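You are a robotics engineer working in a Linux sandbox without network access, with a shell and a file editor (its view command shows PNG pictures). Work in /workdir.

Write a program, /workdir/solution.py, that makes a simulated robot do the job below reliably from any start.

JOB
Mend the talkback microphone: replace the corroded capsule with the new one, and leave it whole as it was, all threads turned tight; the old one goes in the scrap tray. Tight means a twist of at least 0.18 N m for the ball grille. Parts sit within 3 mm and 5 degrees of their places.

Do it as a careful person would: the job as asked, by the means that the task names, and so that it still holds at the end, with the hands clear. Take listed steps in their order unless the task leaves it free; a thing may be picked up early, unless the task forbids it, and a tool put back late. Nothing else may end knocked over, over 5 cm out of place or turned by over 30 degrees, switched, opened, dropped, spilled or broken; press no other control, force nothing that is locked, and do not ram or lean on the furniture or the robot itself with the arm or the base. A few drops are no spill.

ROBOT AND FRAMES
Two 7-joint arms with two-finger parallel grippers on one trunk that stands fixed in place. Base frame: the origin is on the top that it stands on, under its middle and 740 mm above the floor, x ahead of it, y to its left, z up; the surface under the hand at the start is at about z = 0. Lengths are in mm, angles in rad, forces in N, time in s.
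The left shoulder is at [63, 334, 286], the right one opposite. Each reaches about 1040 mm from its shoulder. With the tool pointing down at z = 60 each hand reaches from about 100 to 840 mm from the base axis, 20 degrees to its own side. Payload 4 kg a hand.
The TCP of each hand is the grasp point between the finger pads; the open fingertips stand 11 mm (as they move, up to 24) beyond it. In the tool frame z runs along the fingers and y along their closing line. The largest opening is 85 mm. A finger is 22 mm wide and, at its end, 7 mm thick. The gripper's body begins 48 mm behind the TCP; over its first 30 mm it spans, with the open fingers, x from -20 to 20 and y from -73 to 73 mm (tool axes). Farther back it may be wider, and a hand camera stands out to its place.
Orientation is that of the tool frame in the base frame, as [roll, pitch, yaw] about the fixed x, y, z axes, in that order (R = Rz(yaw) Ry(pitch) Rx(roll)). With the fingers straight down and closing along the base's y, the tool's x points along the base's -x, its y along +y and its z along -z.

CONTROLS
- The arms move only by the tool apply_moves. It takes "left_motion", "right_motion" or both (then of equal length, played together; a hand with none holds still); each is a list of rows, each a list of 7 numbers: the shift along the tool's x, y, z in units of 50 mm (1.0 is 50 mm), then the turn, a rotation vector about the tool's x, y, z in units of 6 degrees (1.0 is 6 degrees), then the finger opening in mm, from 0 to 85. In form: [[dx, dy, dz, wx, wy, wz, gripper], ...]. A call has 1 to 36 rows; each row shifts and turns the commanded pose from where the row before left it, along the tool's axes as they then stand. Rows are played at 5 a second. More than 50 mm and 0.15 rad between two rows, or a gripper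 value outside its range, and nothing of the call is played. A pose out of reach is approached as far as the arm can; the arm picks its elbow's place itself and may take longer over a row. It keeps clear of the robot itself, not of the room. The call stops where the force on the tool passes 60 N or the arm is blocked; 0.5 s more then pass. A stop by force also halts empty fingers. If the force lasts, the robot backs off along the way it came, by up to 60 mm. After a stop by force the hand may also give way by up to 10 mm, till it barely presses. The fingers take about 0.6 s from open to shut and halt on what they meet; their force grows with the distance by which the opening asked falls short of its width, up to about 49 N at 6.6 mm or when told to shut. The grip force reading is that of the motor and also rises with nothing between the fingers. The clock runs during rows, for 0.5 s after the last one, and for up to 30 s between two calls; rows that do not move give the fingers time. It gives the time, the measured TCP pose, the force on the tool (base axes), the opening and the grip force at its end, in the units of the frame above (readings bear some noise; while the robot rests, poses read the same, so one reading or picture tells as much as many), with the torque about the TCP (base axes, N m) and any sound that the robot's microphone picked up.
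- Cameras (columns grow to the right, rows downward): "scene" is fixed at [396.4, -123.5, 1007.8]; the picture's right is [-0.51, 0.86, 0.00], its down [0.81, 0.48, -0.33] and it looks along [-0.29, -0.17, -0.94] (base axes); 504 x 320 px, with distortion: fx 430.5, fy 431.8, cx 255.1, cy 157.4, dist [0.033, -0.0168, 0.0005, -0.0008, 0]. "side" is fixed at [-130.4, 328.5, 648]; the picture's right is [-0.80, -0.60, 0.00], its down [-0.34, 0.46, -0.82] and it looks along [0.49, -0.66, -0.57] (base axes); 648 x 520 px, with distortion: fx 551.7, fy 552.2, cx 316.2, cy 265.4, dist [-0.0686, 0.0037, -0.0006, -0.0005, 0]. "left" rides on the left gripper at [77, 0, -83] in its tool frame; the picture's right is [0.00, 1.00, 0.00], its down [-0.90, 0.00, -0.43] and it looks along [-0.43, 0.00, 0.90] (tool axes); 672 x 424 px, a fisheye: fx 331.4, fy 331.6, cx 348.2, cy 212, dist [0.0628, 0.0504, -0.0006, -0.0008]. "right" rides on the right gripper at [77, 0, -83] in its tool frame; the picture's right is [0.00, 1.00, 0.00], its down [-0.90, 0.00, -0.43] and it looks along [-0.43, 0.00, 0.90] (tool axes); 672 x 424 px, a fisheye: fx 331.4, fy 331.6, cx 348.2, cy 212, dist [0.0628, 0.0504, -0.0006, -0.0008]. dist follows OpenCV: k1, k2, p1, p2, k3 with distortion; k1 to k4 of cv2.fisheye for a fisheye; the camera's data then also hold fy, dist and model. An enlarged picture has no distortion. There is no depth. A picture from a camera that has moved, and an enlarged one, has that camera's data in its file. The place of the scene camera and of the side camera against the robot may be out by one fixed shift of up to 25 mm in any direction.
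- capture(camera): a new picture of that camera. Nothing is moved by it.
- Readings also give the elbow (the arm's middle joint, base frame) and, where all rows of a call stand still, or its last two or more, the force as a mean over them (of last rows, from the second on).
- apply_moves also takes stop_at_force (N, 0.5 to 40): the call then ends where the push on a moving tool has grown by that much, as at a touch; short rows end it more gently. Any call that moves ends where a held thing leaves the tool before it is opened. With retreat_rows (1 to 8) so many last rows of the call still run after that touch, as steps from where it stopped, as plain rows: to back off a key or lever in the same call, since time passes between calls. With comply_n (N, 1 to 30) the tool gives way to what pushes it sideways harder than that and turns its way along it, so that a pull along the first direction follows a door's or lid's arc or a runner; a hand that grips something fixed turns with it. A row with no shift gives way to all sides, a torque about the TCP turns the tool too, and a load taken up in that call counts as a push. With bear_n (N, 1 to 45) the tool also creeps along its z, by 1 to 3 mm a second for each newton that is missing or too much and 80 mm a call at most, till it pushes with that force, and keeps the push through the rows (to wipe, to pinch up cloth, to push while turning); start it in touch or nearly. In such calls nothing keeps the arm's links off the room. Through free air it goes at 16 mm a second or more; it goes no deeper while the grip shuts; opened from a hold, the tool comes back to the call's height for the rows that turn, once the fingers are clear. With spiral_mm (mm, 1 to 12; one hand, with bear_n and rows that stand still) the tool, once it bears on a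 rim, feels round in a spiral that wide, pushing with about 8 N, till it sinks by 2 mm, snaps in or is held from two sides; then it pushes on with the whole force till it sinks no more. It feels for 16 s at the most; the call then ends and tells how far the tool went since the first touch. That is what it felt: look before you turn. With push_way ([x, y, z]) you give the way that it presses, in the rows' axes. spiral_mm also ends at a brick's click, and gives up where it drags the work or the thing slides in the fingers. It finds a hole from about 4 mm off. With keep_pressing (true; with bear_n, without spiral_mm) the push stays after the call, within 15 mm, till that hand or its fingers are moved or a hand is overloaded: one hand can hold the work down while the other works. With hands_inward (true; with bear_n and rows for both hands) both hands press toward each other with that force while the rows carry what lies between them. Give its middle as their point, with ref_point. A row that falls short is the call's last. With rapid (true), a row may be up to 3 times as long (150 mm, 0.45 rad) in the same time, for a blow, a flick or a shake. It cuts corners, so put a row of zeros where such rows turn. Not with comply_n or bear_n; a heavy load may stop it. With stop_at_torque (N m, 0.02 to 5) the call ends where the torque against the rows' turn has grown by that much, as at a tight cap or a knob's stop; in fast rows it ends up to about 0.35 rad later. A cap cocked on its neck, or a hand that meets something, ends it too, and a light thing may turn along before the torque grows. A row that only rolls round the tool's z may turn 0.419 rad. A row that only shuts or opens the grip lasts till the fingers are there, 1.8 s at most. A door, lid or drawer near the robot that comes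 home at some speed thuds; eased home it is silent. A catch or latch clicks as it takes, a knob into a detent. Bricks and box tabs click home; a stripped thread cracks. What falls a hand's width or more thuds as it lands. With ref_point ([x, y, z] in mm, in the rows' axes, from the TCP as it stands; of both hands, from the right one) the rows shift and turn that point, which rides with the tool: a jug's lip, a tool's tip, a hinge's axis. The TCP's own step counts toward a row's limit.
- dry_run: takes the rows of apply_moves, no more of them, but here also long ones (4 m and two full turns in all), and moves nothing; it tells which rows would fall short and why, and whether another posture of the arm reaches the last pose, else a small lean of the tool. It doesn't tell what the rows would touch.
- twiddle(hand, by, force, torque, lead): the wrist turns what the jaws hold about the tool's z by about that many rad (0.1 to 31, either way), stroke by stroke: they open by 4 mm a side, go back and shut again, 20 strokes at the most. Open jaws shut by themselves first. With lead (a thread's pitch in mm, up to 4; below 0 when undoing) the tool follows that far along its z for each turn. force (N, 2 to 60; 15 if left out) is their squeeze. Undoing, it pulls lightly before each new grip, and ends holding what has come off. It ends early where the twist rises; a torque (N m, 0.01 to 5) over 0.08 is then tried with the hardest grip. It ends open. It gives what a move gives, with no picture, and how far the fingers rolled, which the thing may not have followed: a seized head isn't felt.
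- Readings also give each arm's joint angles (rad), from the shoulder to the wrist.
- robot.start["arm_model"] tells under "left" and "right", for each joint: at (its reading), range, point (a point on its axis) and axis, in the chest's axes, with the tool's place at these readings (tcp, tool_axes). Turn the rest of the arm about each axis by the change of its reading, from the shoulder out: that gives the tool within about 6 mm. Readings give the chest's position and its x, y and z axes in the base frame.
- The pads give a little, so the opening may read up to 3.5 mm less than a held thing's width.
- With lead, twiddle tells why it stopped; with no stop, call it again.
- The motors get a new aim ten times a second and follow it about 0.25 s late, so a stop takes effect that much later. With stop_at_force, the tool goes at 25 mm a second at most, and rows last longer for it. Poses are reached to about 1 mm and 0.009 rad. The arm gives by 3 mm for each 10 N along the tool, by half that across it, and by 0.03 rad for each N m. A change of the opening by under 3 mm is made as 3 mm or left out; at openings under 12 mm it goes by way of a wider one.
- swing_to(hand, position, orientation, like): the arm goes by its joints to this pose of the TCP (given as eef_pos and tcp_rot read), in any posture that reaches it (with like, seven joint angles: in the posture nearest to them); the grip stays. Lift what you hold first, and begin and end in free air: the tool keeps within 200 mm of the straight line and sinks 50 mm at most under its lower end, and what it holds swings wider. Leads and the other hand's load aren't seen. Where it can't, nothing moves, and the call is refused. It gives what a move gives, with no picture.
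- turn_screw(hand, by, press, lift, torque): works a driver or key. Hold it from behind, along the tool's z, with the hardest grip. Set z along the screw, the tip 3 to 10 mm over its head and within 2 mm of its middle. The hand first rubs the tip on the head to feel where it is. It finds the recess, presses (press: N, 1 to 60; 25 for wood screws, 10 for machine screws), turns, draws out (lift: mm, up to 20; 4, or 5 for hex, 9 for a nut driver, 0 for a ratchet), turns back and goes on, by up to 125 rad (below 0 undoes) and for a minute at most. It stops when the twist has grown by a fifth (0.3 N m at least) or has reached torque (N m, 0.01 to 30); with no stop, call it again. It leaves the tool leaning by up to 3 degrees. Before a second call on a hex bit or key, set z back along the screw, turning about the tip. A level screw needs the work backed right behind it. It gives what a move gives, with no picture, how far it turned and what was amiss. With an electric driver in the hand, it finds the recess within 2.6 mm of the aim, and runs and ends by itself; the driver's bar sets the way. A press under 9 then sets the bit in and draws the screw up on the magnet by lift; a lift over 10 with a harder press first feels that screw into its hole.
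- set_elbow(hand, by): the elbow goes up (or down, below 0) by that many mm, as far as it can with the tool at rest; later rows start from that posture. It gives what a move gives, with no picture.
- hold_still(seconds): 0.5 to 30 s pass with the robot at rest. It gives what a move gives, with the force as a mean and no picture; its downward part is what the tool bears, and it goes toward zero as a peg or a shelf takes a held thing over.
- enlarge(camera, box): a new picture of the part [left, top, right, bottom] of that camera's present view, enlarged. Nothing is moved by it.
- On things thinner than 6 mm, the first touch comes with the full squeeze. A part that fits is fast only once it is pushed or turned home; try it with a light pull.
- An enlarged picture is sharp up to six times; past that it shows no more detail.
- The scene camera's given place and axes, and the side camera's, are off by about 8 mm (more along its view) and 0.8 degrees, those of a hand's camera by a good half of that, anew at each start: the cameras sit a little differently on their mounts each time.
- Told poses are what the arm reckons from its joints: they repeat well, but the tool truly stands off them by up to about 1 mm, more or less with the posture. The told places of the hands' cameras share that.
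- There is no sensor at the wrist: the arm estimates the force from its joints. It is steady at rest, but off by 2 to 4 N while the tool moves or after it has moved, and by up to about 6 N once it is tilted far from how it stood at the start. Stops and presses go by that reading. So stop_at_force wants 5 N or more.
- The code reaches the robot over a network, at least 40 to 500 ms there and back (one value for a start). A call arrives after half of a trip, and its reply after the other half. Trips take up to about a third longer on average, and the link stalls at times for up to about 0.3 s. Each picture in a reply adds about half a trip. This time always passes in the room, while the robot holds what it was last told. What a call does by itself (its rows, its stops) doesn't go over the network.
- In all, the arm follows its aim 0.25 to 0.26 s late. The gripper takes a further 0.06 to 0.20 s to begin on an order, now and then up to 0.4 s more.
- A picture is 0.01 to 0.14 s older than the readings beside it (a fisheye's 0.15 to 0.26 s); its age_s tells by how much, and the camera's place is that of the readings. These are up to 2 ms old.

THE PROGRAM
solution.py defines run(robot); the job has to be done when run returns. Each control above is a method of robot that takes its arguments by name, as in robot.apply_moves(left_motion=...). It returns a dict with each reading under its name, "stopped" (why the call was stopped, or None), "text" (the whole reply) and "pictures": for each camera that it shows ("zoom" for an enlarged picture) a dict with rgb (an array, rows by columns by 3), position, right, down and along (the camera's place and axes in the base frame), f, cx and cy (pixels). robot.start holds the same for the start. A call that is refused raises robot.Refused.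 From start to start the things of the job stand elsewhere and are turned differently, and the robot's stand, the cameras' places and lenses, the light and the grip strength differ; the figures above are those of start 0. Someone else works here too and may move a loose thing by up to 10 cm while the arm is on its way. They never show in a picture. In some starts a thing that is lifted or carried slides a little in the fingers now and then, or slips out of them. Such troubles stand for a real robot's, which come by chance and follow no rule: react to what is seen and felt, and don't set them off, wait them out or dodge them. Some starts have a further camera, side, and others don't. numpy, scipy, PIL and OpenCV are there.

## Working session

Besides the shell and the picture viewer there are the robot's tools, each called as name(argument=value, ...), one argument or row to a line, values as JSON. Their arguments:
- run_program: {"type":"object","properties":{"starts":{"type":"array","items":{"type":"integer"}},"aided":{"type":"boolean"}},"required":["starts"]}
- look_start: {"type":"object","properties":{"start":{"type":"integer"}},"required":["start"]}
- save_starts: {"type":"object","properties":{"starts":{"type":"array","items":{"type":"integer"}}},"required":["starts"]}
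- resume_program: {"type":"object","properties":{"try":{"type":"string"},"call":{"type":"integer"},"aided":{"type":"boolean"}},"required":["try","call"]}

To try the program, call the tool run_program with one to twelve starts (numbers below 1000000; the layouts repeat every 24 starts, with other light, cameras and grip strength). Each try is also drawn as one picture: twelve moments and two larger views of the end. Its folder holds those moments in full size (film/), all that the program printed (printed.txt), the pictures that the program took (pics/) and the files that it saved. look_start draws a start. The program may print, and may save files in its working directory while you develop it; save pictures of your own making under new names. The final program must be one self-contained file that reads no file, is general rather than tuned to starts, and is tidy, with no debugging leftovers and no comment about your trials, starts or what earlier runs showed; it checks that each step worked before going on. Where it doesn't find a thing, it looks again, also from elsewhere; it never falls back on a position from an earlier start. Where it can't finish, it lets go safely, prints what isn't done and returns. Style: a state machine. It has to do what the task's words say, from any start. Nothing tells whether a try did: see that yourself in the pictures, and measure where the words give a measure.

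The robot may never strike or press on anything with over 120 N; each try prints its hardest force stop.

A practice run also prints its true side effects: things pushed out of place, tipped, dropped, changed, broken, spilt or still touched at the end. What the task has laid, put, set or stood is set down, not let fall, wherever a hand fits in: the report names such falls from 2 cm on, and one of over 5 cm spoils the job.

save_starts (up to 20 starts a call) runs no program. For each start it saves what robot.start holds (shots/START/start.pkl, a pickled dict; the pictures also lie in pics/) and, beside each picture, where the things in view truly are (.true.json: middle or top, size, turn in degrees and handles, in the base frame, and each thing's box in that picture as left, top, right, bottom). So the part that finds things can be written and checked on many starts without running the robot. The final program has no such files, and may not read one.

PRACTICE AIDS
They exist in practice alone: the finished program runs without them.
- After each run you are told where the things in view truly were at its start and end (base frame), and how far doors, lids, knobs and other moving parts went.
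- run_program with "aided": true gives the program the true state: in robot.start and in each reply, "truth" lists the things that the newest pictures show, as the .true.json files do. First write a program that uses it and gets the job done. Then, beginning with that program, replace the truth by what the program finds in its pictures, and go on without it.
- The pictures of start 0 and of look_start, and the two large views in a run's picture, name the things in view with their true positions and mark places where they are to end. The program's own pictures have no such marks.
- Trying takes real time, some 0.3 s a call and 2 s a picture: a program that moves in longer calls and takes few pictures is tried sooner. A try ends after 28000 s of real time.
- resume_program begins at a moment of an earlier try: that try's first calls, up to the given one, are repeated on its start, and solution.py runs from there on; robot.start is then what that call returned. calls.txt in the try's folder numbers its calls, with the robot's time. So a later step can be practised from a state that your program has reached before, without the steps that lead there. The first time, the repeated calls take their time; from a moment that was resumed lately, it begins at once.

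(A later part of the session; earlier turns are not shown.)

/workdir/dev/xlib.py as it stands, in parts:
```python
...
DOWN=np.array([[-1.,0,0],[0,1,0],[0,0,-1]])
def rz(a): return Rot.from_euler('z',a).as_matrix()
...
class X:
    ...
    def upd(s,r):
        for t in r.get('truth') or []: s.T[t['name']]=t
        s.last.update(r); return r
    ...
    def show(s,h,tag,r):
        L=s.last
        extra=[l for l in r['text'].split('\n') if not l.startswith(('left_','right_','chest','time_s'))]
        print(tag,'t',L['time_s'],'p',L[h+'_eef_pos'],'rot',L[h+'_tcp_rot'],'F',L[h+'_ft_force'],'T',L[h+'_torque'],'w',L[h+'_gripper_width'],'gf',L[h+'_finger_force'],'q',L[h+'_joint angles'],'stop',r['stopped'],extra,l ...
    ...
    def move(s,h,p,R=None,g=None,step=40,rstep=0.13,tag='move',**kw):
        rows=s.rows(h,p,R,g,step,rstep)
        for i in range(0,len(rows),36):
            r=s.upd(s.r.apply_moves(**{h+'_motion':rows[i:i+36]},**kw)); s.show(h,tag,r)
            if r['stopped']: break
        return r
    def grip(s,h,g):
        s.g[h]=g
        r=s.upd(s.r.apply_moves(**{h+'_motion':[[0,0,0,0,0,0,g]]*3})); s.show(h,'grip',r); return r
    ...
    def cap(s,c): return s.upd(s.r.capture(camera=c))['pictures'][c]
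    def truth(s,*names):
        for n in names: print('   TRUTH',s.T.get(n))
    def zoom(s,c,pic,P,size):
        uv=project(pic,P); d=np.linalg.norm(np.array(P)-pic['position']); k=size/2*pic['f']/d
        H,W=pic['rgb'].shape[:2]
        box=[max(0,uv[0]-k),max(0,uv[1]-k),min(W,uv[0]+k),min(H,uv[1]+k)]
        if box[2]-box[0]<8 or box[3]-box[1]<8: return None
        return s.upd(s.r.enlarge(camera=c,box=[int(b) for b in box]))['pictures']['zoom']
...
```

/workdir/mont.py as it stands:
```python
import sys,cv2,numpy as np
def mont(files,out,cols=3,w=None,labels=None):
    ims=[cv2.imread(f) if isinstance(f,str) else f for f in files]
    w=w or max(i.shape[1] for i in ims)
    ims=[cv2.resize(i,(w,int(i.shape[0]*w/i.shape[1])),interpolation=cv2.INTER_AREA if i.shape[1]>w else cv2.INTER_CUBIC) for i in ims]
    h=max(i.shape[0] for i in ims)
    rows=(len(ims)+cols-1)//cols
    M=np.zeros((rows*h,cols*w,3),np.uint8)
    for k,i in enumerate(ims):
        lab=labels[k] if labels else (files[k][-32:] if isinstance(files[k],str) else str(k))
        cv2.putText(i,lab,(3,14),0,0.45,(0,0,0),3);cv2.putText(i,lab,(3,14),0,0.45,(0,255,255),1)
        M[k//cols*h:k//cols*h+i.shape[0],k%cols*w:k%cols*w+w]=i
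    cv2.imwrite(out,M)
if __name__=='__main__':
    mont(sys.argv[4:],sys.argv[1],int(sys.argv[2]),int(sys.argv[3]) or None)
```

```bash
cd /workdir; R=runs/006_start3; cat $R/printed.txt | cut -c1-260|head -14; python3 mont.py v/a.png 3 600 $(ls $R/pics/*.png | grep -v 000_); ls $R/pics/*.png; tail -32 $R/calls.txt | tr '\n' ';'
```

```text
move t 148.8 p [302.1, 520.4, 330.2] rot [-3.141, 0.0, 3.14] F [1.4, -1.4, -0.8] T [0.16, 0.17, 0.11] w 52.4 gf 52.6 q [-2.51, -0.166, -1.606, 1.756, -0.168, 1.382, -2.203] stop None ["left joints allow a turn about the tool's z of: [5.411, -1.92]"] []
move t 150.7 p [254.3, 150.0, 330.0] rot [-3.14, 0.002, -3.142] F [0.4, -0.3, 0.1] T [0.09, 0.0, -0.1] w 85.2 gf 0.1 q [1.157, 0.508, -0.051, 1.108, 0.026, 1.525, 1.939] stop None ["right joints allow a turn about the tool's z of: [5.585, -1.222]"] []
move t 152.1 p [295.9, 149.4, 220.4] rot [3.14, -0.005, -3.141] F [1.8, -0.7, 0.4] T [0.14, 0.2, -0.13] w 50.4 gf 0.0 q [1.093, 0.6, -0.026, 1.306, 0.01, 1.236, 2.025] stop None ["right joints allow a turn about the tool's z of: [5.76, -1.745]"] []
move t 154.1 p [254.7, 150.8, 200.2] rot [3.138, 0.004, -3.14] F [1.2, -1.5, -0.4] T [0.2, 0.14, -0.02] w 50.4 gf 0.0 q [1.161, 0.581, -0.04, 1.412, 0.026, 1.145, 1.939] stop None ["right joints allow a turn about the tool's z of: [5.585, -1.92]"] []
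move t 155.6 p [254.9, 149.4, 162.2] rot [3.14, 0.0, -3.14] F [0.6, -2.0, 0.9] T [0.28, 0.03, 0.0] w 50.4 gf 0.1 q [1.152, 0.621, -0.049, 1.471, 0.033, 1.047, 1.934] stop None ["right joints allow a turn about the tool's z of: [5.585, -1.92]"] []
grip t 157.8 p [254.8, 150.3, 161.7] rot [3.142, -0.002, -3.14] F [0.1, 1.2, -0.1] T [0.32, -0.05, -0.04] w 22.8 gf 52.3 q [1.152, 0.627, -0.049, 1.464, 0.031, 1.054, 1.936] stop None ["right joints allow a turn about the tool's z of: [5.585, -1.92]"] []
move t 159.6 p [254.8, 150.3, 161.7] rot [-3.14, -0.002, -3.138] F [0.5, 3.1, -4.4] T [0.39, -0.06, -0.05] w 22.8 gf 52.7 q [1.169, 0.625, -0.021, 1.466, 0.012, 1.054, 1.953] stop None ["right joints allow a turn about the tool's z of: [5.585, -1.92]"] []
hold_still t 160.8 p [254.8, 150.3, 161.7] rot [-3.141, -0.002, -3.138] F [0.3, 3.0, -4.4] T [0.4, -0.08, -0.05] w 22.8 gf 52.5 q [1.169, 0.625, -0.021, 1.466, 0.012, 1.052, 1.953] stop None [] []
move t 162.2 p [255.0, 149.6, 168.5] rot [-3.14, 0.004, 3.136] F [0.8, 1.1, -1.5] T [-0.06, 0.09, -0.09] w 22.8 gf 52.7 q [1.175, 0.614, -0.017, 1.459, 0.016, 1.068, 1.941] stop None ["right joints allow a turn about the tool's z of: [5.585, -1.92]", 'heard: p
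hold_still t 163.5 p [255.0, 149.9, 168.1] rot [-3.138, 0.004, 3.136] F [-0.5, 1.1, -1.4] T [-0.08, -0.07, -0.06] w 22.8 gf 52.5 q [1.175, 0.616, -0.017, 1.457, 0.016, 1.07, 1.941] stop None [] []
move t 164.9 p [254.7, 149.5, 172.0] rot [-3.14, 0.004, 3.136] F [1.5, 0.3, -1.5] T [-0.04, 0.16, -0.21] w 22.8 gf 52.6 q [1.175, 0.611, -0.017, 1.454, 0.016, 1.079, 1.941] stop None ["right joints allow a turn about the tool's z of: [5.585, -1.92]"] []
hold_still t 166.1 p [254.7, 149.5, 171.6] rot [-3.138, 0.004, 3.136] F [1.6, 0.2, -1.6] T [-0.03, 0.18, -0.21] w 22.8 gf 52.5 q [1.175, 0.611, -0.017, 1.454, 0.016, 1.077, 1.941] stop None [] []
move t 167.5 p [255.0, 149.3, 174.0] rot [3.138, -0.007, -3.136] F [0.0, -0.9, 0.4] T [0.1, -0.05, -0.12] w 22.8 gf 52.7 q [1.161, 0.607, -0.028, 1.452, 0.009, 1.082, 1.96] stop None ["right joints allow a turn about the tool's z of: [5.585, -1.92]"] []
hold_still t 168.7 p [255.0, 149.4, 174.1] rot [3.138, -0.007, -3.136] F [0.0, -0.9, 0.5] T [0.09, -0.06, -0.14] w 22.8 gf 52.6 q [1.161, 0.607, -0.026, 1.452, 0.009, 1.082, 1.96] stop None [] []
runs/006_start3/pics/029_side.png
runs/006_start3/pics/034_right.png
runs/006_start3/pics/035_zoom.png
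runs/006_start3/pics/038_zoom.png
runs/006_start3/pics/040_zoom.png
runs/006_start3/pics/055_zoom.png
runs/006_start3/pics/057_right.png
runs/006_start3/pics/058_zoom.png
runs/006_start3/pics/059_zoom.png
runs/006_start3/pics/060_zoom.png
18 142.3 s twiddle;19 142.6 s enlarge;20 145.3 s apply_moves;21 145.5 s capture;22 148.8 s apply_moves;23 150.7 s apply_moves;24 152.1 s apply_moves;25 152.3 s capture;26 152.7 s enlarge;27 154.1 s apply_moves;28 155.6 s apply_moves;29 155.9 s enlarge;30 157.8 s apply_moves;31 158.1 s enlarge;32 159.6 s apply_moves;33 160.8 s hold_still;34 162.2 s apply_moves;35 163.5 s hold_still;36 164.9 s apply_moves;37 166.1 s hold_still;38 167.5 s apply_moves;39 168.7 s hold_still;40 170.1 s apply_moves;41 171.4 s hold_still;42 172.8 s apply_moves;43 174.0 s hold_still;44 174.3 s enlarge;45 176.6 s apply_moves;46 176.8 s capture;47 177.2 s enlarge;48 177.6 s enlarge;49 178.0 s enlarge;
```

View /workdir/v/a.png

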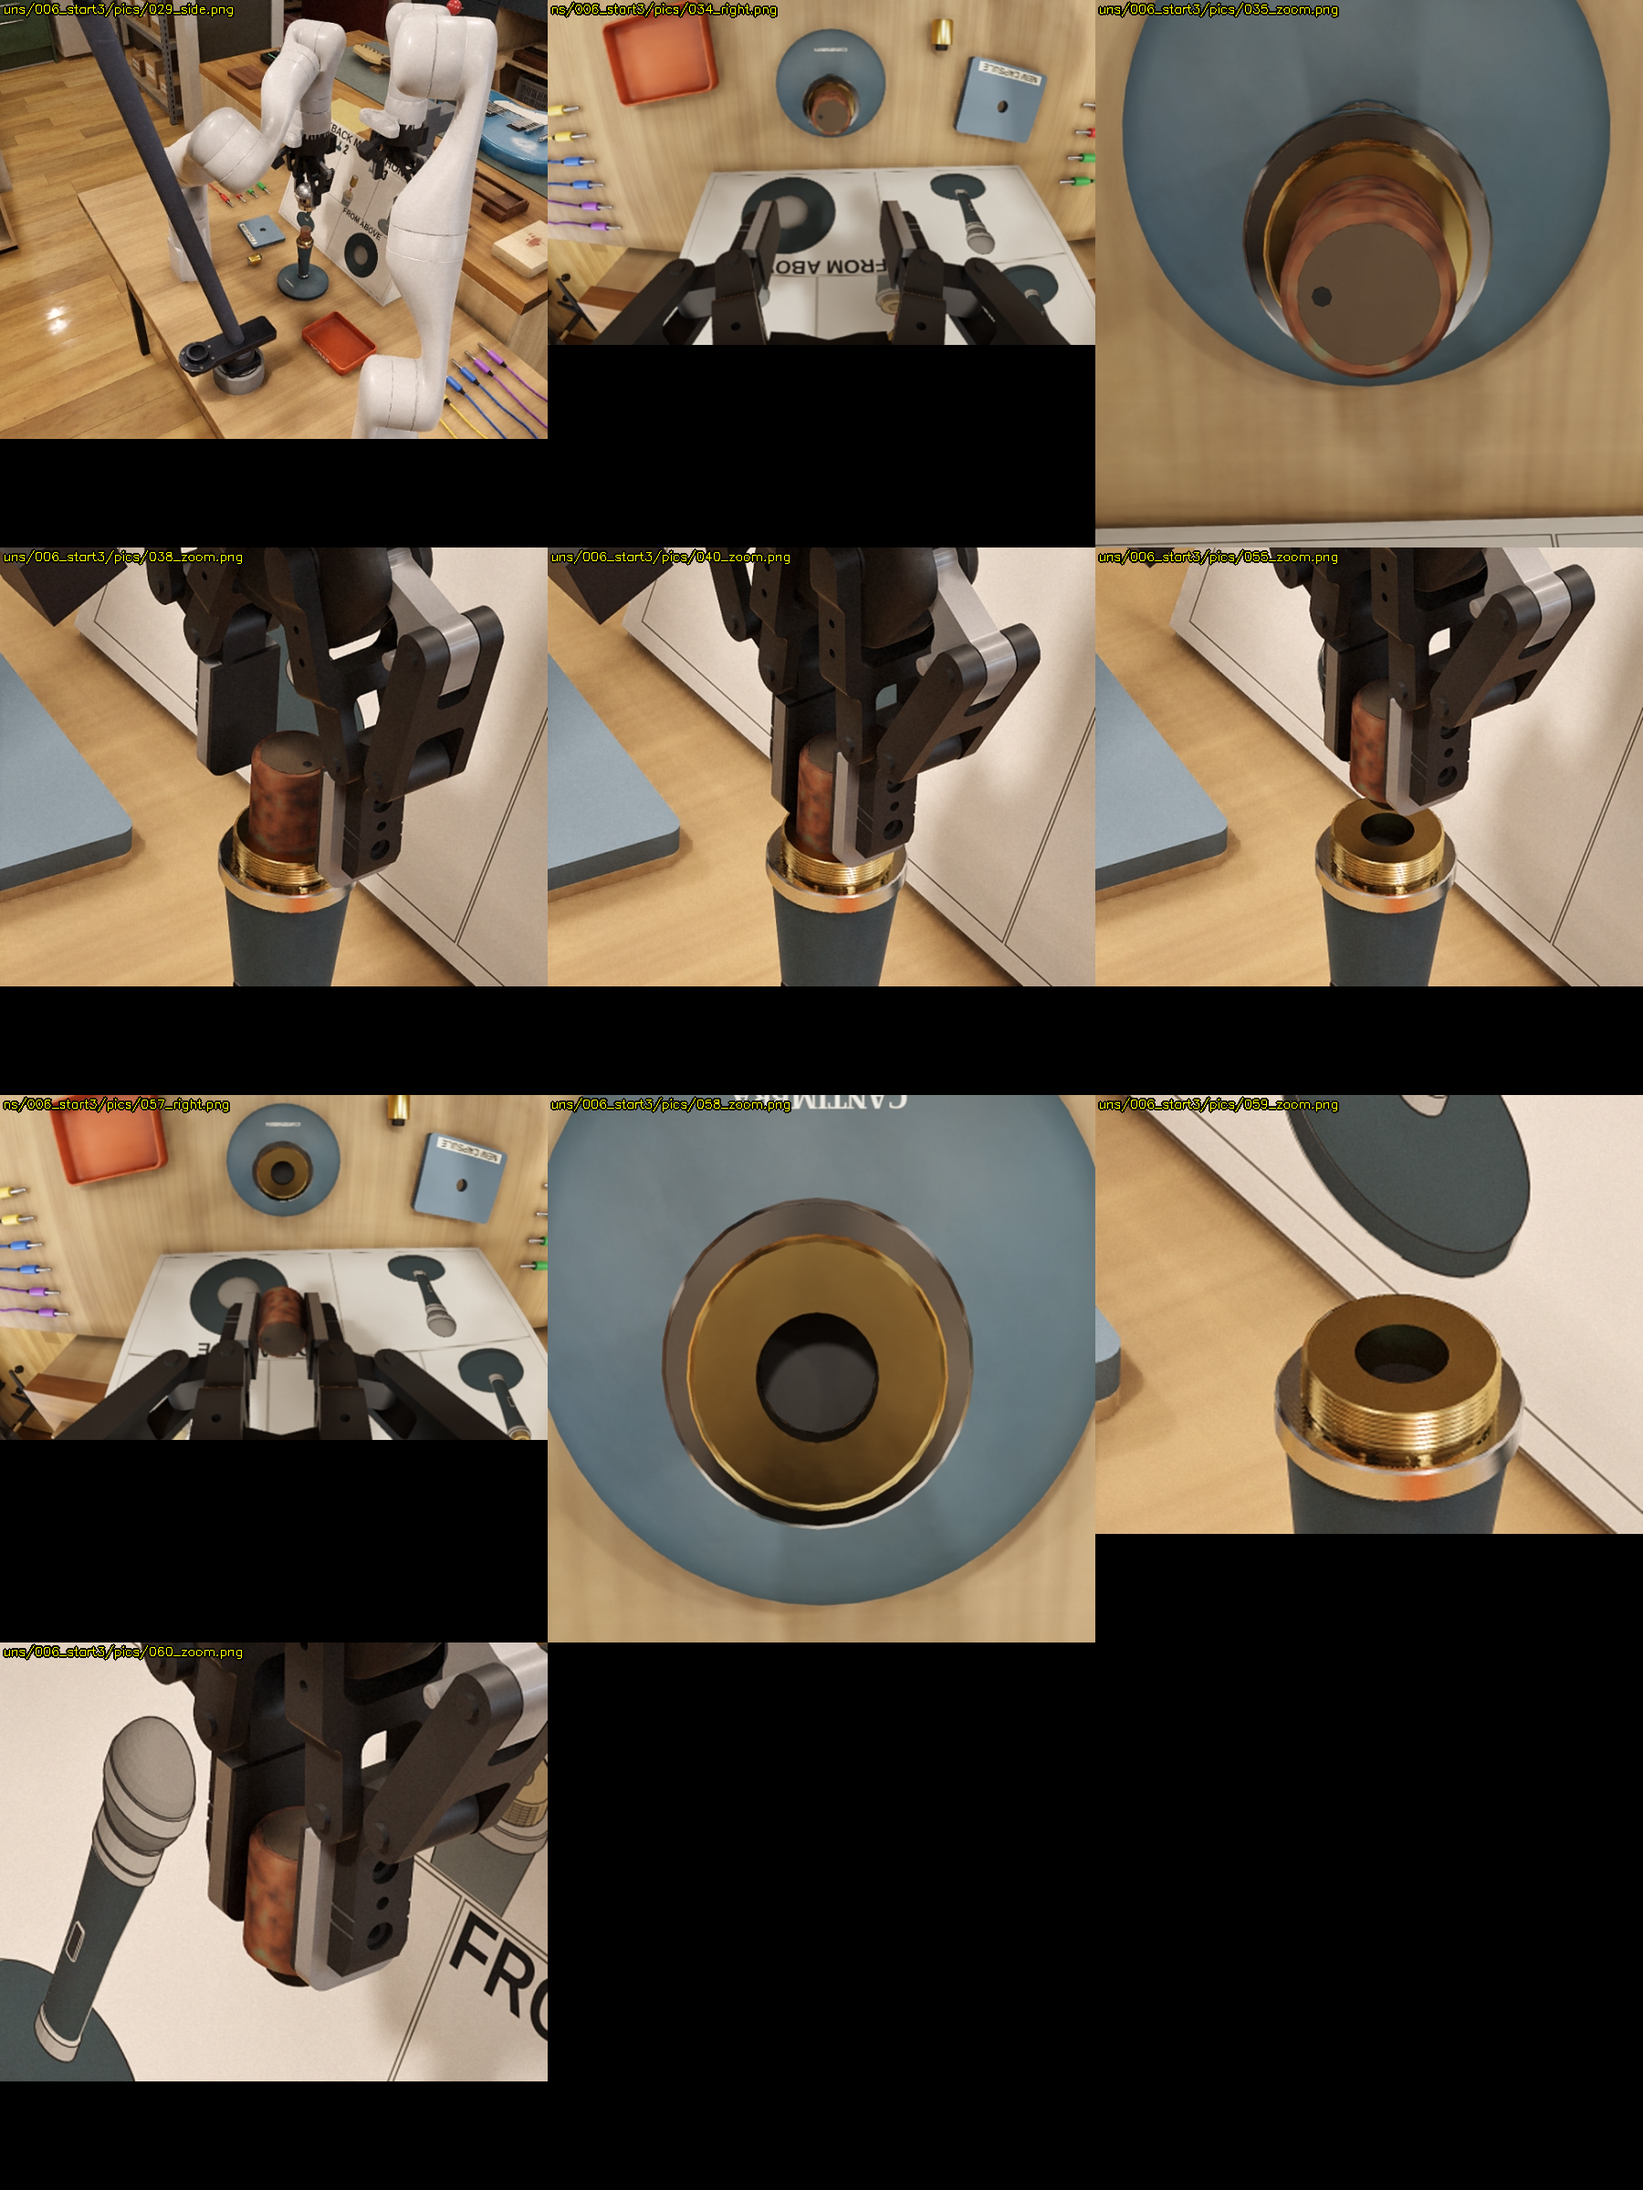

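```bash
cd /workdir; grep -o "heard[^']*" runs/006_start3/printed.txt; cat > dev/e3.py <<'E'
def run(robot):
    x=X(robot); h='right'; x.g[h]=10; x.g['left']=45
    c=np.array([255,150,150.]); side=x.cap('side')
    R=rz(-math.pi/2)@DOWN
    x.move(h,[255,150,200],R)
    x.move(h,[255,150,175],R,step=10)
    x.truth('corroded capsule')
    for i in range(14):
        r=x.upd(robot.apply_moves(right_motion=[[0,0,1.5/50,0,0,0,10]]+[[0,0,0,0,0,0,10]]*2)); x.show(h,'push',r)
        if x.last['right_ft_force'][2]>25: break
    x.zoom('side',side,c,100); x.truth('corroded capsule')
    r=x.upd(robot.apply_moves(right_motion=[[0,0,-3/50,0,0,0,10]]+[[0,0,0,0,0,0,10]]*2)); x.show(h,'relax',r)
    for i in range(4):
        r=x.upd(robot.apply_moves(right_motion=[[0,0,0,0,0,-1,10]]+[[0,0,0,0,0,0,10]]*2)); x.show(h,'turn',r)
    x.zoom('side',side,c,100); x.truth('corroded capsule','talkback microphone')
    for i in range(12):
        r=x.upd(robot.apply_moves(right_motion=[[0,0,-1/50,0,0,0,10]]+[[0,0,0,0,0,0,10]]*2)); x.show(h,'pull',r)
    x.zoom('side',side,c,100); x.truth('corroded capsule','talkback microphone')
E
cat dev/xlib.py dev/e3.py > solution.py
```

```text
heard: pop
```

resume_program(
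  try="006_start3",
  call=45,
  aided=true,
)

```text
start 3: the program ran to its end; ended at 226 s after 37 calls; force stops 0; side effects: mr dead is still touched; mr grille is still touched; picture: runs/007_start3/film.png
truly, at the start (base frame, mm): new capsule middle [197.0, 270.0, 12.0], turned 2.0 degrees; ball grille middle [255.0, 150.0, 156.0], turned -90.0 degrees; scrap top [210.0, -46.0, 4.0], turned -85.0 degrees; microphone leaflet middle [430.0, 204.0, 143.0], turned -89.0 degrees; guitar neck middle [565.0, 200.0, 133.0], turned 90.0 degrees; talkback microphone middle [255.0, 150.0, 68.0], turned -90.0 degrees; scrap tray middle [210.0, -46.0, 13.0], turned -85.0 degrees; green patch plug middle [380.0, 535.0, 7.0], turned -178.0 degrees; green patch plug middle [340.0, 535.0, 7.0], turned -178.0 degrees; red patch plug middle [300.0, 535.0, 7.0], turned -178.0 degrees; red patch plug middle [260.0, 535.0, 7.0], turned -178.0 degrees; maple block middle [660.0, -140.0, 135.0], turned 90.0 degrees; green patch lead middle [361.0, 659.0, 3.0]; capsule board middle [267.0, 358.0, 7.0], turned -97.0 degrees; fret press ram middle [731.0, 200.0, 271.0], slid to 0.0 (shut 0.0, open 25.0); red patch lead middle [281.0, 659.0, 3.0]
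truly, at the end (base frame, mm): new capsule middle [197.0, 270.0, 12.0], turned 2.0 degrees; ball grille middle [303.0, 520.0, 318.0], turned -89.0 degrees; corroded capsule middle [256.0, 150.0, 153.0], turned -156.0 degrees; scrap top [210.0, -46.0, 4.0], turned -85.0 degrees; talkback microphone middle [255.0, 150.0, 68.0], turned -90.0 degrees; microphone leaflet middle [430.0, 204.0, 143.0], turned -89.0 degrees; scrap tray middle [210.0, -46.0, 13.0], turned -85.0 degrees; capsule board middle [267.0, 358.0, 7.0], turned -97.0 degrees; guitar neck middle [565.0, 200.0, 133.0], turned 90.0 degrees; red patch plug middle [300.0, 535.0, 7.0], turned -178.0 degrees; green patch plug middle [340.0, 535.0, 7.0], turned -178.0 degrees; red patch plug middle [260.0, 535.0, 7.0], turned -178.0 degrees; green patch plug middle [380.0, 535.0, 7.0], turned -178.0 degrees; red patch lead middle [281.0, 659.0, 3.0]; green patch lead middle [361.0, 659.0, 3.0]; yellow patch plug middle [260.0, -236.0, 7.0], turned 2.0 degrees
truly, parts that move: fret press ram slides from 0 (shut) to 25 (open) mm: 0 at the start, 0 to 0 on the way, 0 at the end
, -0.11, 0.09] w 22.8 gf 52.7 q [1.312, 0.62, 0.22, 1.48, -0.152, 1.052, 0.929] stop None ["right joints allow a turn about the tool's z of: [4.538, -2.967]"] []
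pull t 215.5 p [255.1, 150.2, 162.9] rot [3.14, -0.007, 1.988] F [-0.9, -0.6, 3.0] T [-0.06, -0.1, 0.09] w 22.8 gf 52.5 q [1.312, 0.62, 0.22, 1.48, -0.15, 1.054, 0.929] stop None ["right joints allow a turn about the tool's z of: [4.538, -2.967]"] []
pull t 216.9 p [255.1, 150.2, 162.9] rot [3.14, -0.007, 1.988] F [-0.5, -0.3, 1.0] T [0.02, -0.1, 0.08] w 22.8 gf 52.6 q [1.312, 0.62, 0.22, 1.48, -0.15, 1.052, 0.929] stop None ["right joints allow a turn about the tool's z of: [4.538, -2.967]"] []
pull t 218.2 p [255.3, 150.1, 163.8] rot [3.14, -0.007, 1.988] F [-0.6, 0.4, -0.9] T [-0.11, -0.03, 0.02] w 22.8 gf 52.7 q [1.312, 0.618, 0.22, 1.478, -0.15, 1.056, 0.929] stop None ["right joints allow a turn about the tool's z of: [4.538, -2.967]"] []
pull t 219.6 p [255.6, 150.1, 164.8] rot [3.14, -0.007, 1.988] F [-0.1, 0.4, -2.2] T [-0.14, 0.01, -0.04] w 22.8 gf 52.2 q [1.312, 0.618, 0.22, 1.477, -0.15, 1.058, 0.929] stop None ["right joints allow a turn about the tool's z of: [4.538, -2.967]"] []
pull t 220.9 p [255.3, 150.0, 165.7] rot [3.14, -0.007, 1.988] F [-0.8, 0.0, -1.1] T [0.01, -0.07, -0.01] w 22.8 gf 52.8 q [1.312, 0.616, 0.22, 1.477, -0.148, 1.059, 0.929] stop None ["right joints allow a turn about the tool's z of: [4.538, -2.967]"] []
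pull t 222.3 p [255.0, 150.1, 166.7] rot [3.14, -0.007, 1.988] F [0.1, -0.4, -1.5] T [0.06, 0.03, -0.09] w 22.8 gf 52.8 q [1.312, 0.616, 0.22, 1.475, -0.148, 1.063, 0.929] stop None ["right joints allow a turn about the tool's z of: [4.538, -2.967]"] []
pull t 223.7 p [255.3, 150.1, 167.8] rot [3.14, -0.007, 1.988] F [1.6, -0.5, -2.3] T [0.02, 0.24, -0.08] w 22.8 gf 52.5 q [1.312, 0.614, 0.22, 1.473, -0.148, 1.065, 0.927] stop None ["right joints allow a turn about the tool's z of: [4.538, -2.967]"] []
pull t 225.0 p [255.3, 149.9, 169.5] rot [3.14, -0.007, 1.988] F [1.9, 0.1, -1.6] T [-0.04, 0.23, -0.17] w 22.8 gf 52.6 q [1.312, 0.613, 0.22, 1.471, -0.147, 1.068, 0.927] stop None ["right joints allow a turn about the tool's z of: [4.538, -2.967]"] []
   TRUTH {'name': 'corroded capsule', 'centre': [256.0, 150.0, 153.0], 'size': [23.0, 23.0, 33.0], 'yaw': -156.0, 'tilt': 0, 'foot_top_z': [137.0, 170.0]}
   TRUTH {'name': 'talkback microphone', 'centre': [255.0, 150.0, 68.0], 'size': [120.0, 120.0, 136.0], 'yaw': -90.0, 'tilt': 0, 'foot_top_z': [0.0, 136.0]}
```

```bash
cd /workdir; R=$(ls -d runs/* | tail -1); cat $R/printed.txt | sed 's/ q \[[^]]*\]//; s/"right joints allow[^"]*"//' | cut -c1-260
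```

```text
move t 180.3 p [255.0, 150.6, 200.6] rot [-3.14, -0.002, 1.569] F [1.6, 0.0, -1.9] T [0.06, 0.21, -0.02] w 22.8 gf 52.7 stop None [] []
move t 181.7 p [254.7, 150.2, 174.9] rot [-3.138, -0.002, 1.571] F [0.8, 1.2, 0.1] T [-0.2, 0.09, 0.03] w 22.8 gf 53.1 stop None [] []
   TRUTH {'name': 'corroded capsule', 'centre': [255.0, 150.0, 159.0], 'size': [23.0, 23.0, 33.0], 'yaw': 180.0, 'tilt': 0, 'foot_top_z': [142.0, 175.0]}
push t 183.1 p [254.8, 150.1, 173.9] rot [-3.138, -0.002, 1.571] F [0.8, -0.4, -0.7] T [-0.02, 0.12, 0.09] w 22.8 gf 53.2 stop None [] []
push t 184.4 p [254.8, 150.2, 171.6] rot [-3.138, -0.002, 1.571] F [2.3, 0.2, 0.7] T [-0.01, 0.32, -0.04] w 22.8 gf 53.1 stop None [] []
push t 185.8 p [254.9, 150.2, 170.7] rot [-3.138, -0.002, 1.571] F [1.4, -0.1, 0.9] T [0.08, 0.19, -0.05] w 22.8 gf 52.3 stop None [] []
push t 187.2 p [254.9, 150.4, 169.2] rot [-3.138, -0.002, 1.571] F [2.4, 0.0, 0.7] T [0.1, 0.26, 0.05] w 22.8 gf 52.6 stop None [] []
push t 188.6 p [254.8, 150.3, 167.8] rot [-3.138, -0.002, 1.571] F [2.8, 0.1, -1.1] T [0.04, 0.29, -0.02] w 22.8 gf 53.4 stop None [] []
push t 189.9 p [254.9, 150.3, 165.8] rot [-3.138, -0.002, 1.571] F [1.1, 0.4, -0.9] T [0.0, 0.09, 0.08] w 22.8 gf 53.0 stop None [] []
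push t 191.3 p [254.9, 150.3, 164.6] rot [-3.138, -0.002, 1.571] F [0.7, -1.1, -1.4] T [0.1, 0.13, -0.05] w 22.8 gf 53.2 stop None [] []
push t 192.7 p [254.8, 150.3, 163.3] rot [-3.138, -0.002, 1.571] F [1.0, 0.7, -0.3] T [-0.1, 0.1, -0.05] w 22.8 gf 52.9 stop None [] []
push t 194.0 p [254.9, 150.3, 162.9] rot [-3.138, -0.002, 1.571] F [0.1, 0.6, 3.1] T [-0.14, -0.04, -0.08] w 22.8 gf 52.9 stop None [] []
push t 195.4 p [255.0, 150.3, 162.9] rot [-3.14, -0.003, 1.571] F [-0.4, -0.6, 6.6] T [-0.18, -0.02, -0.09] w 22.8 gf 52.5 stop None [] []
push t 196.8 p [255.0, 150.3, 162.9] rot [-3.14, -0.003, 1.571] F [-0.7, -1.2, 8.7] T [-0.18, -0.01, -0.09] w 22.8 gf 53.0 stop None [] []
push t 198.2 p [255.0, 150.3, 162.8] rot [-3.14, -0.003, 1.571] F [-1.2, -2.5, 11.7] T [-0.19, 0.0, -0.09] w 22.8 gf 53.1 stop None [] []
push t 199.5 p [255.0, 150.3, 162.8] rot [-3.14, -0.003, 1.571] F [-1.4, -3.0, 13.6] T [-0.22, 0.02, -0.09] w 22.8 gf 53.1 stop None [] []
push t 200.9 p [255.1, 150.4, 162.8] rot [-3.14, -0.005, 1.571] F [-2.0, -4.1, 17.2] T [-0.25, 0.02, -0.08] w 22.8 gf 52.8 stop None [] []
   TRUTH {'name': 'corroded capsule', 'centre': [256.0, 150.0, 147.0], 'size': [23.0, 23.0, 33.0], 'yaw': 180.0, 'tilt': 0, 'foot_top_z': [130.0, 163.0]}
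relax t 202.6 p [255.0, 150.3, 162.8] rot [-3.138, -0.003, 1.571] F [-1.2, -2.3, 11.9] T [-0.23, 0.01, -0.08] w 22.8 gf 53.0 stop None [] []
turn t 204.0 p [255.0, 150.3, 162.8] rot [-3.14, -0.007, 1.674] F [-1.6, -4.0, 12.8] T [-0.01, 0.08, 0.05] w 22.8 gf 52.5 stop None [] []
turn t 205.4 p [255.0, 150.4, 162.8] rot [-3.141, -0.002, 1.782] F [-1.6, -4.2, 12.0] T [0.05, 0.06, -0.07] w 22.8 gf 53.3 stop None [] []
turn t 206.8 p [255.0, 150.3, 162.8] rot [3.14, -0.005, 1.888] F [-0.3, -3.6, 11.0] T [-0.08, 0.34, -0.12] w 22.8 gf 52.8 stop None [] []
turn t 208.1 p [255.0, 150.3, 162.8] rot [3.14, -0.009, 1.988] F [-2.0, -3.4, 11.8] T [-0.12, -0.08, 0.08] w 22.8 gf 52.3 stop None [] []
   TRUTH {'name': 'corroded capsule', 'centre': [256.0, 150.0, 147.0], 'size': [23.0, 23.0, 33.0], 'yaw': -156.0, 'tilt': 0, 'foot_top_z': [130.0, 163.0]}
   TRUTH {'name': 'talkback microphone', 'centre': [255.0, 150.0, 68.0], 'size': [120.0, 120.0, 136.0], 'yaw': -90.0, 'tilt': 0, 'foot_top_z': [0.0, 136.0]}
pull t 209.9 p [255.1, 150.3, 162.9] rot [3.14, -0.007, 1.988] F [-1.8, -3.0, 9.9] T [-0.08, -0.08, 0.08] w 22.8 gf 52.7 stop None [] []
pull t 211.3 p [255.1, 150.2, 162.9] rot [3.14, -0.007, 1.988] F [-1.5, -2.5, 8.3] T [-0.07, -0.08, 0.08] w 22.8 gf 53.2 stop None [] []
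pull t 212.6 p [255.1, 150.2, 162.9] rot [3.14, -0.007, 1.988] F [-1.6, -1.6, 6.4] T [-0.1, -0.13, 0.09] w 22.8 gf 52.7 stop None [] []
pull t 214.2 p [255.1, 150.2, 162.9] rot [3.14, -0.007, 1.988] F [-1.2, -1.4, 4.8] T [-0.04, -0.11, 0.09] w 22.8 gf 52.7 stop None [] []
pull t 215.5 p [255.1, 150.2, 162.9] rot [3.14, -0.007, 1.988] F [-0.9, -0.6, 3.0] T [-0.06, -0.1, 0.09] w 22.8 gf 52.5 stop None [] []
pull t 216.9 p [255.1, 150.2, 162.9] rot [3.14, -0.007, 1.988] F [-0.5, -0.3, 1.0] T [0.02, -0.1, 0.08] w 22.8 gf 52.6 stop None [] []
pull t 218.2 p [255.3, 150.1, 163.8] rot [3.14, -0.007, 1.988] F [-0.6, 0.4, -0.9] T [-0.11, -0.03, 0.02] w 22.8 gf 52.7 stop None [] []
pull t 219.6 p [255.6, 150.1, 164.8] rot [3.14, -0.007, 1.988] F [-0.1, 0.4, -2.2] T [-0.14, 0.01, -0.04] w 22.8 gf 52.2 stop None [] []
pull t 220.9 p [255.3, 150.0, 165.7] rot [3.14, -0.007, 1.988] F [-0.8, 0.0, -1.1] T [0.01, -0.07, -0.01] w 22.8 gf 52.8 stop None [] []
pull t 222.3 p [255.0, 150.1, 166.7] rot [3.14, -0.007, 1.988] F [0.1, -0.4, -1.5] T [0.06, 0.03, -0.09] w 22.8 gf 52.8 stop None [] []
pull t 223.7 p [255.3, 150.1, 167.8] rot [3.14, -0.007, 1.988] F [1.6, -0.5, -2.3] T [0.02, 0.24, -0.08] w 22.8 gf 52.5 stop None [] []
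pull t 225.0 p [255.3, 149.9, 169.5] rot [3.14, -0.007, 1.988] F [1.9, 0.1, -1.6] T [-0.04, 0.23, -0.17] w 22.8 gf 52.6 stop None [] []
   TRUTH {'name': 'corroded capsule', 'centre': [256.0, 150.0, 153.0], 'size': [23.0, 23.0, 33.0], 'yaw': -156.0, 'tilt': 0, 'foot_top_z': [137.0, 170.0]}
   TRUTH {'name': 'talkback microphone', 'centre': [255.0, 150.0, 68.0], 'size': [120.0, 120.0, 136.0], 'yaw': -90.0, 'tilt': 0, 'foot_top_z': [0.0, 136.0]}
```

```bash
cd /workdir; cat > dev/e3.py <<'E'
def run(robot):
    x=X(robot); h='right'; x.g[h]=10; x.g['left']=45
    c=np.array([255,150,150.]); side=x.cap('side')
    for yaw in (-math.pi/2,0):
        R=rz(yaw)@DOWN
        x.move(h,[255,150,200],R)
        x.move(h,[255,150,175],R,step=10)
        x.move(h,[254.8,150,163],R,step=3)
        for i in range(16):
            r=x.upd(robot.apply_moves(right_motion=[[0,0,2/50,0,0,0,10]]+[[0,0,0,0,0,0,10]]*2)); x.show(h,'push',r)
            if x.last['right_ft_force'][2]>42 or 'heard' in r['text']: break
        x.zoom('side',side,c,100); x.truth('corroded capsule')
        for i in range(i+12):
            r=x.upd(robot.apply_moves(right_motion=[[0,0,-1.5/50,0,0,0,10]]+[[0,0,0,0,0,0,10]]*2)); x.show(h,'pull',r)
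E
cat dev/xlib.py dev/e3.py > solution.py; cat > dev/pr.sh <<'E'
R=${1:-$(ls -d /workdir/runs/* | tail -1)}; echo $R; cat $R/printed.txt | sed 's/ q \[[^]]*\]//; s/"\(right\|left\) joints allow[^"]*"//; s/ stop None//; s/\[\] \[\]//' | cut -c1-300
E
chmod +x dev/pr.sh
```

```text
(no output)
```

resume_program(
  try="006_start3",
  call=45,
  aided=true,
)

```text
start 3: the program ran to its end; ended at 298 s after 87 calls; force stops 0; side effects: mr dead is still touched; mr grille is still touched; picture: runs/008_start3/film.png
truly, at the start (base frame, mm): new capsule middle [197.0, 270.0, 12.0], turned 2.0 degrees; ball grille middle [255.0, 150.0, 156.0], turned -90.0 degrees; scrap top [210.0, -46.0, 4.0], turned -85.0 degrees; microphone leaflet middle [430.0, 204.0, 143.0], turned -89.0 degrees; guitar neck middle [565.0, 200.0, 133.0], turned 90.0 degrees; talkback microphone middle [255.0, 150.0, 68.0], turned -90.0 degrees; scrap tray middle [210.0, -46.0, 13.0], turned -85.0 degrees; green patch plug middle [380.0, 535.0, 7.0], turned -178.0 degrees; green patch plug middle [340.0, 535.0, 7.0], turned -178.0 degrees; red patch plug middle [300.0, 535.0, 7.0], turned -178.0 degrees; red patch plug middle [260.0, 535.0, 7.0], turned -178.0 degrees; maple block middle [660.0, -140.0, 135.0], turned 90.0 degrees; green patch lead middle [361.0, 659.0, 3.0]; capsule board middle [267.0, 358.0, 7.0], turned -97.0 degrees; fret press ram middle [731.0, 200.0, 271.0], slid to 0.0 (shut 0.0, open 25.0); red patch lead middle [281.0, 659.0, 3.0]
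truly, at the end (base frame, mm): new capsule middle [197.0, 270.0, 12.0], turned 2.0 degrees; ball grille middle [303.0, 520.0, 318.0], turned -89.0 degrees; corroded capsule middle [255.0, 149.0, 159.0], turned -90.0 degrees; scrap top [210.0, -46.0, 4.0], turned -85.0 degrees; talkback microphone middle [256.0, 150.0, 68.0], turned -90.0 degrees; microphone leaflet middle [430.0, 204.0, 143.0], turned -89.0 degrees; scrap tray middle [210.0, -46.0, 13.0], turned -85.0 degrees; capsule board middle [267.0, 358.0, 7.0], turned -97.0 degrees; guitar neck middle [565.0, 200.0, 133.0], turned 90.0 degrees; red patch plug middle [300.0, 535.0, 7.0], turned -178.0 degrees; green patch plug middle [340.0, 535.0, 7.0], turned -178.0 degrees; red patch plug middle [260.0, 535.0, 7.0], turned -178.0 degrees; green patch plug middle [380.0, 535.0, 7.0], turned -178.0 degrees; red patch lead middle [281.0, 659.0, 3.0]; green patch lead middle [361.0, 659.0, 3.0]; yellow patch plug middle [260.0, -236.0, 7.0], turned 2.0 degrees
truly, parts that move: fret press ram slides from 0 (shut) to 25 (open) mm: 0 at the start, 0 to 0 on the way, 0 at the end
0.2] rot [-3.14, 0.003, -3.14] F [0.1, -1.9, 2.9] T [0.36, 0.01, -0.03] w 22.8 gf 52.5 q [1.154, 0.628, -0.052, 1.466, 0.038, 1.049, 1.929] stop None ["right joints allow a turn about the tool's z of: [5.411, -1.92]"] []
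pull t 286.5 p [254.5, 149.7, 160.3] rot [-3.138, 0.003, -3.14] F [0.8, -1.6, 0.1] T [0.45, 0.1, 0.0] w 22.8 gf 53.0 q [1.154, 0.627, -0.052, 1.47, 0.04, 1.049, 1.927] stop None ["right joints allow a turn about the tool's z of: [5.585, -1.92]"] []
pull t 287.9 p [254.6, 149.9, 162.5] rot [-3.138, 0.003, -3.14] F [0.1, 0.0, 0.7] T [0.1, -0.02, -0.03] w 22.8 gf 53.0 q [1.154, 0.625, -0.052, 1.466, 0.04, 1.054, 1.927] stop None ["right joints allow a turn about the tool's z of: [5.585, -1.92]"] []
pull t 289.2 p [254.4, 149.9, 163.4] rot [-3.138, 0.003, -3.14] F [-0.3, 1.4, 1.3] T [-0.13, -0.02, -0.05] w 22.8 gf 52.5 q [1.154, 0.623, -0.052, 1.464, 0.04, 1.056, 1.927] stop None ["right joints allow a turn about the tool's z of: [5.585, -1.92]"] []
pull t 290.6 p [254.5, 149.8, 165.1] rot [-3.138, 0.003, -3.14] F [-0.8, 0.4, -1.6] T [-0.1, -0.19, -0.01] w 22.8 gf 52.8 q [1.154, 0.621, -0.052, 1.463, 0.04, 1.061, 1.927] stop None ["right joints allow a turn about the tool's z of: [5.585, -1.92]"] []
pull t 291.9 p [254.4, 149.8, 166.8] rot [-3.14, 0.003, -3.14] F [0.6, -1.9, -0.1] T [0.33, 0.0, -0.1] w 22.8 gf 53.0 q [1.154, 0.618, -0.054, 1.459, 0.04, 1.065, 1.927] stop None ["right joints allow a turn about the tool's z of: [5.585, -1.92]"] []
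pull t 293.3 p [254.4, 149.8, 167.6] rot [-3.138, 0.003, -3.14] F [-0.2, -0.6, -0.7] T [0.1, -0.12, -0.11] w 22.8 gf 52.7 q [1.154, 0.618, -0.054, 1.459, 0.04, 1.068, 1.927] stop None ["right joints allow a turn about the tool's z of: [5.585, -1.92]"] []
pull t 294.7 p [254.4, 149.8, 169.6] rot [-3.138, 0.003, -3.14] F [1.0, -0.2, -1.5] T [0.16, 0.04, -0.1] w 22.8 gf 52.1 q [1.154, 0.616, -0.054, 1.456, 0.04, 1.072, 1.927] stop None ["right joints allow a turn about the tool's z of: [5.585, -1.92]"] []
pull t 296.1 p [254.5, 149.7, 171.4] rot [-3.14, 0.003, -3.14] F [-0.1, 0.5, -1.0] T [-0.01, -0.14, -0.2] w 22.8 gf 53.1 q [1.154, 0.613, -0.054, 1.454, 0.04, 1.077, 1.927] stop None ["right joints allow a turn about the tool's z of: [5.585, -1.92]"] []
pull t 297.4 p [254.5, 149.7, 172.0] rot [-3.138, 0.003, -3.14] F [-0.4, 0.0, -1.3] T [0.08, -0.11, -0.13] w 22.8 gf 52.5 q [1.152, 0.613, -0.054, 1.452, 0.04, 1.079, 1.927] stop None ["right joints allow a turn about the tool's z of: [5.585, -1.92]"] []
```

```bash
cd /workdir; dev/pr.sh | sed 's/ rot \[[^]]*\]//; s/ T \[[^]]*\]//; s/ w 22.8 gf [0-9.]*//'
```

```text
/workdir/runs/008_start3
move t 180.3 p [254.7, 151.3, 200.4] F [0.8, 0.9, -0.3] 
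move t 181.7 p [255.7, 149.1, 175.1] F [0.7, 1.1, -0.9] 
move t 183.4 p [254.8, 150.3, 163.5] F [-0.2, 0.1, -0.5] 
push t 184.8 p [254.9, 150.3, 163.1] F [-1.4, -0.6, 2.0] 
push t 186.2 p [254.9, 150.3, 163.1] F [-1.9, -2.0, 6.5] 
push t 187.5 p [254.8, 150.3, 163.1] F [-1.4, -2.2, 9.4] 
push t 188.9 p [255.0, 150.3, 163.0] F [-2.5, -3.6, 11.8] 
push t 190.3 p [254.9, 150.3, 163.0] F [-2.1, -4.5, 16.5] 
push t 191.6 p [254.9, 150.3, 163.0] F [-2.1, -4.9, 18.3] 
push t 193.2 p [254.6, 150.1, 162.6] F [-2.7, -6.0, 21.5] 
push t 194.5 p [254.7, 150.1, 162.6] F [-2.8, -6.9, 25.1] 
push t 195.9 p [254.7, 150.1, 162.5] F [-3.3, -7.9, 28.1] 
push t 197.3 p [254.8, 150.7, 161.3] F [-3.3, -9.3, 29.4] 
push t 198.6 p [255.0, 150.8, 160.2] F [-3.2, -11.4, 33.4] 
push t 200.0 p [255.0, 150.8, 160.2] F [-3.4, -12.9, 36.9] 
push t 201.3 p [255.0, 150.8, 160.1] F [-4.0, -13.8, 40.3] 
push t 202.7 p [255.1, 150.8, 160.1] F [-4.7, -13.1, 43.2] 
   TRUTH {'name': 'corroded capsule', 'centre': [256.0, 150.0, 147.0], 'size': [23.0, 23.0, 33.0], 'yaw': -180.0, 'tilt': 0, 'foot_top_z': [130.0, 163.0]}
pull t 204.5 p [255.1, 150.8, 160.1] F [-4.4, -14.1, 41.9] 
pull t 205.9 p [255.1, 150.8, 160.2] F [-3.8, -11.5, 38.1] 
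pull t 207.2 p [255.1, 150.8, 160.1] F [-3.8, -12.5, 36.8] 
pull t 208.6 p [255.1, 150.8, 160.2] F [-3.2, -9.9, 32.9] 
pull t 210.0 p [255.1, 150.8, 160.2] F [-2.8, -11.1, 31.6] 
pull t 211.3 p [255.0, 150.8, 160.2] F [-2.4, -8.2, 27.8] 
pull t 212.7 p [255.0, 150.8, 160.2] F [-2.3, -9.4, 26.2] 
pull t 214.3 p [255.0, 150.8, 160.2] F [-1.8, -8.6, 23.0] 
pull t 215.6 p [255.0, 150.8, 160.2] F [-2.0, -7.8, 21.6] 
pull t 217.0 p [255.0, 150.8, 160.2] F [-1.3, -6.5, 18.1] 
pull t 218.4 p [254.9, 150.8, 160.2] F [-1.1, -6.0, 15.9] 
pull t 219.7 p [254.9, 150.7, 160.3] F [-0.7, -4.8, 12.7] 
pull t 221.1 p [254.9, 150.7, 160.3] F [-0.3, -4.5, 10.8] 
pull t 222.4 p [254.8, 150.7, 160.3] F [-0.1, -3.3, 7.5] 
pull t 223.8 p [254.7, 150.7, 160.3] F [0.1, -2.8, 5.6] 
pull t 225.2 p [254.8, 150.7, 160.4] F [-0.5, -2.7, 3.2] 
pull t 226.5 p [254.5, 150.4, 160.4] F [0.0, -2.1, 0.4] 
pull t 227.9 p [254.3, 150.7, 161.9] F [-0.8, -1.1, -2.3] 
pull t 229.2 p [254.4, 150.9, 163.7] F [-0.1, -0.4, -1.0] 
pull t 230.6 p [254.2, 150.6, 164.7] F [-0.4, -0.1, -1.1] 
pull t 232.0 p [254.4, 150.6, 166.7] F [0.4, -0.3, -1.5] 
pull t 233.3 p [254.5, 150.7, 168.3] F [-0.8, -0.8, -1.7] 
pull t 234.7 p [254.3, 150.8, 169.2] F [-1.4, -0.2, -1.9] 
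pull t 236.1 p [254.3, 150.5, 171.2] F [-2.1, -1.1, -1.9] 
pull t 237.4 p [254.5, 150.7, 172.9] F [0.0, -0.3, -0.2] 
move t 240.8 p [255.2, 149.5, 200.1] F [0.6, 0.4, -1.0] 
move t 242.2 p [255.2, 150.3, 174.7] F [0.1, 0.8, -1.8] 
move t 243.7 p [254.4, 149.8, 162.5] F [1.3, -2.4, 0.8] 
push t 245.1 p [254.6, 149.9, 160.9] F [0.8, -2.0, 0.4] 
push t 246.5 p [254.8, 150.3, 160.5] F [0.9, -1.9, 2.3] 
push t 247.8 p [254.7, 150.2, 160.3] F [0.3, -2.7, 5.9] 
push t 249.2 p [254.7, 150.2, 160.2] F [-0.3, -3.0, 9.4] 
push t 250.6 p [254.7, 150.3, 160.2] F [-0.7, -4.0, 12.6] 
push t 251.9 p [254.7, 150.3, 160.1] F [-1.0, -5.2, 16.3] 
push t 253.3 p [254.7, 150.4, 160.1] F [-1.5, -6.3, 19.6] 
push t 254.7 p [254.7, 150.4, 160.1] F [-1.9, -7.8, 22.9] 
push t 256.0 p [254.6, 150.5, 160.0] F [-2.9, -8.8, 26.2] 
push t 257.4 p [254.6, 150.5, 160.0] F [-3.3, -9.9, 29.5] 
push t 258.8 p [254.6, 150.5, 160.0] F [-3.6, -10.9, 33.2] 
push t 260.1 p [254.6, 150.6, 160.0] F [-4.0, -11.7, 36.6] 
push t 261.5 p [254.6, 150.6, 160.0] F [-4.2, -12.8, 39.8] 
push t 262.8 p [254.6, 150.6, 160.0] F [-4.7, -13.6, 43.4] 
   TRUTH {'name': 'corroded capsule', 'centre': [256.0, 150.0, 147.0], 'size': [23.0, 23.0, 33.0], 'yaw': -90.0, 'tilt': 1, 'foot_top_z': [130.0, 163.0]}
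pull t 264.6 p [254.6, 150.6, 160.0] F [-4.3, -12.9, 39.9] 
pull t 265.9 p [254.6, 150.6, 160.0] F [-4.0, -12.2, 38.2] 
pull t 267.3 p [254.6, 150.6, 160.0] F [-3.7, -11.2, 34.9] 
pull t 268.7 p [254.6, 150.6, 160.0] F [-3.6, -10.5, 33.0] 
pull t 270.0 p [254.6, 150.6, 160.0] F [-3.3, -10.1, 31.4] 
pull t 271.4 p [254.7, 150.6, 160.0] F [-3.0, -9.0, 27.7] 
pull t 272.8 p [254.7, 150.6, 160.0] F [-2.7, -8.5, 26.1] 
pull t 274.1 p [254.6, 150.6, 160.0] F [-2.6, -7.6, 22.8] 
pull t 275.5 p [254.6, 150.5, 160.0] F [-2.2, -6.8, 21.2] 
pull t 276.9 p [254.6, 150.5, 160.0] F [-1.5, -5.9, 17.7] 
pull t 278.3 p [254.6, 150.5, 160.1] F [-1.4, -5.2, 16.0] 
pull t 279.6 p [254.7, 150.4, 160.1] F [-1.1, -4.0, 12.4] 
pull t 281.0 p [254.7, 150.4, 160.1] F [-1.0, -3.4, 10.8] 
pull t 282.4 p [254.7, 150.3, 160.1] F [-0.2, -2.2, 7.4] 
pull t 283.7 p [254.7, 150.2, 160.2] F [-0.3, -1.7, 5.9] 
pull t 285.1 p [254.7, 150.3, 160.2] F [0.1, -1.9, 2.9] 
pull t 286.5 p [254.5, 149.7, 160.3] F [0.8, -1.6, 0.1] 
pull t 287.9 p [254.6, 149.9, 162.5] F [0.1, 0.0, 0.7] 
pull t 289.2 p [254.4, 149.9, 163.4] F [-0.3, 1.4, 1.3] 
pull t 290.6 p [254.5, 149.8, 165.1] F [-0.8, 0.4, -1.6] 
pull t 291.9 p [254.4, 149.8, 166.8] F [0.6, -1.9, -0.1] 
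pull t 293.3 p [254.4, 149.8, 167.6] F [-0.2, -0.6, -0.7] 
pull t 294.7 p [254.4, 149.8, 169.6] F [1.0, -0.2, -1.5] 
pull t 296.1 p [254.5, 149.7, 171.4] F [-0.1, 0.5, -1.0] 
pull t 297.4 p [254.5, 149.7, 172.0] F [-0.4, 0.0, -1.3] 
```

```bash
cd /workdir; cat > dev/e3.py <<'E'
def run(robot):
    x=X(robot); h='right'; x.g[h]=10; x.g['left']=45
    c=np.array([255,150,145.]); side=x.cap('side')
    R=DOWN
    x.move(h,[255,150,200],R)
    x.move(h,[255,150,175],R,step=10)
    x.move(h,[254.5,150,163],R,step=3)
    x.grip(h,50)
    x.move(h,[255,150,200],R,step=10)
    x.zoom('side',side,c,70); x.truth('corroded capsule')
    x.grip(h,0)
    x.move(h,[255,150,190],R,step=3)
    for i in range(20):
        r=x.upd(robot.apply_moves(right_motion=[[0,0,2/50,0,0,0,0]]+[[0,0,0,0,0,0,0]]*2)); x.show(h,'push',r)
        if x.last['right_ft_force'][2]>50 or 'heard' in r['text'] or r['stopped']: break
    x.zoom('side',side,c,70); x.truth('corroded capsule')
    r=x.upd(robot.apply_moves(right_motion=[[0,0,-.3,0,0,0,0]]*4)); x.show(h,'up',r)
    x.zoom('side',side,c,70); x.truth('corroded capsule','talkback microphone')
E
cat dev/xlib.py dev/e3.py > solution.py
```

```text
(no output)
```

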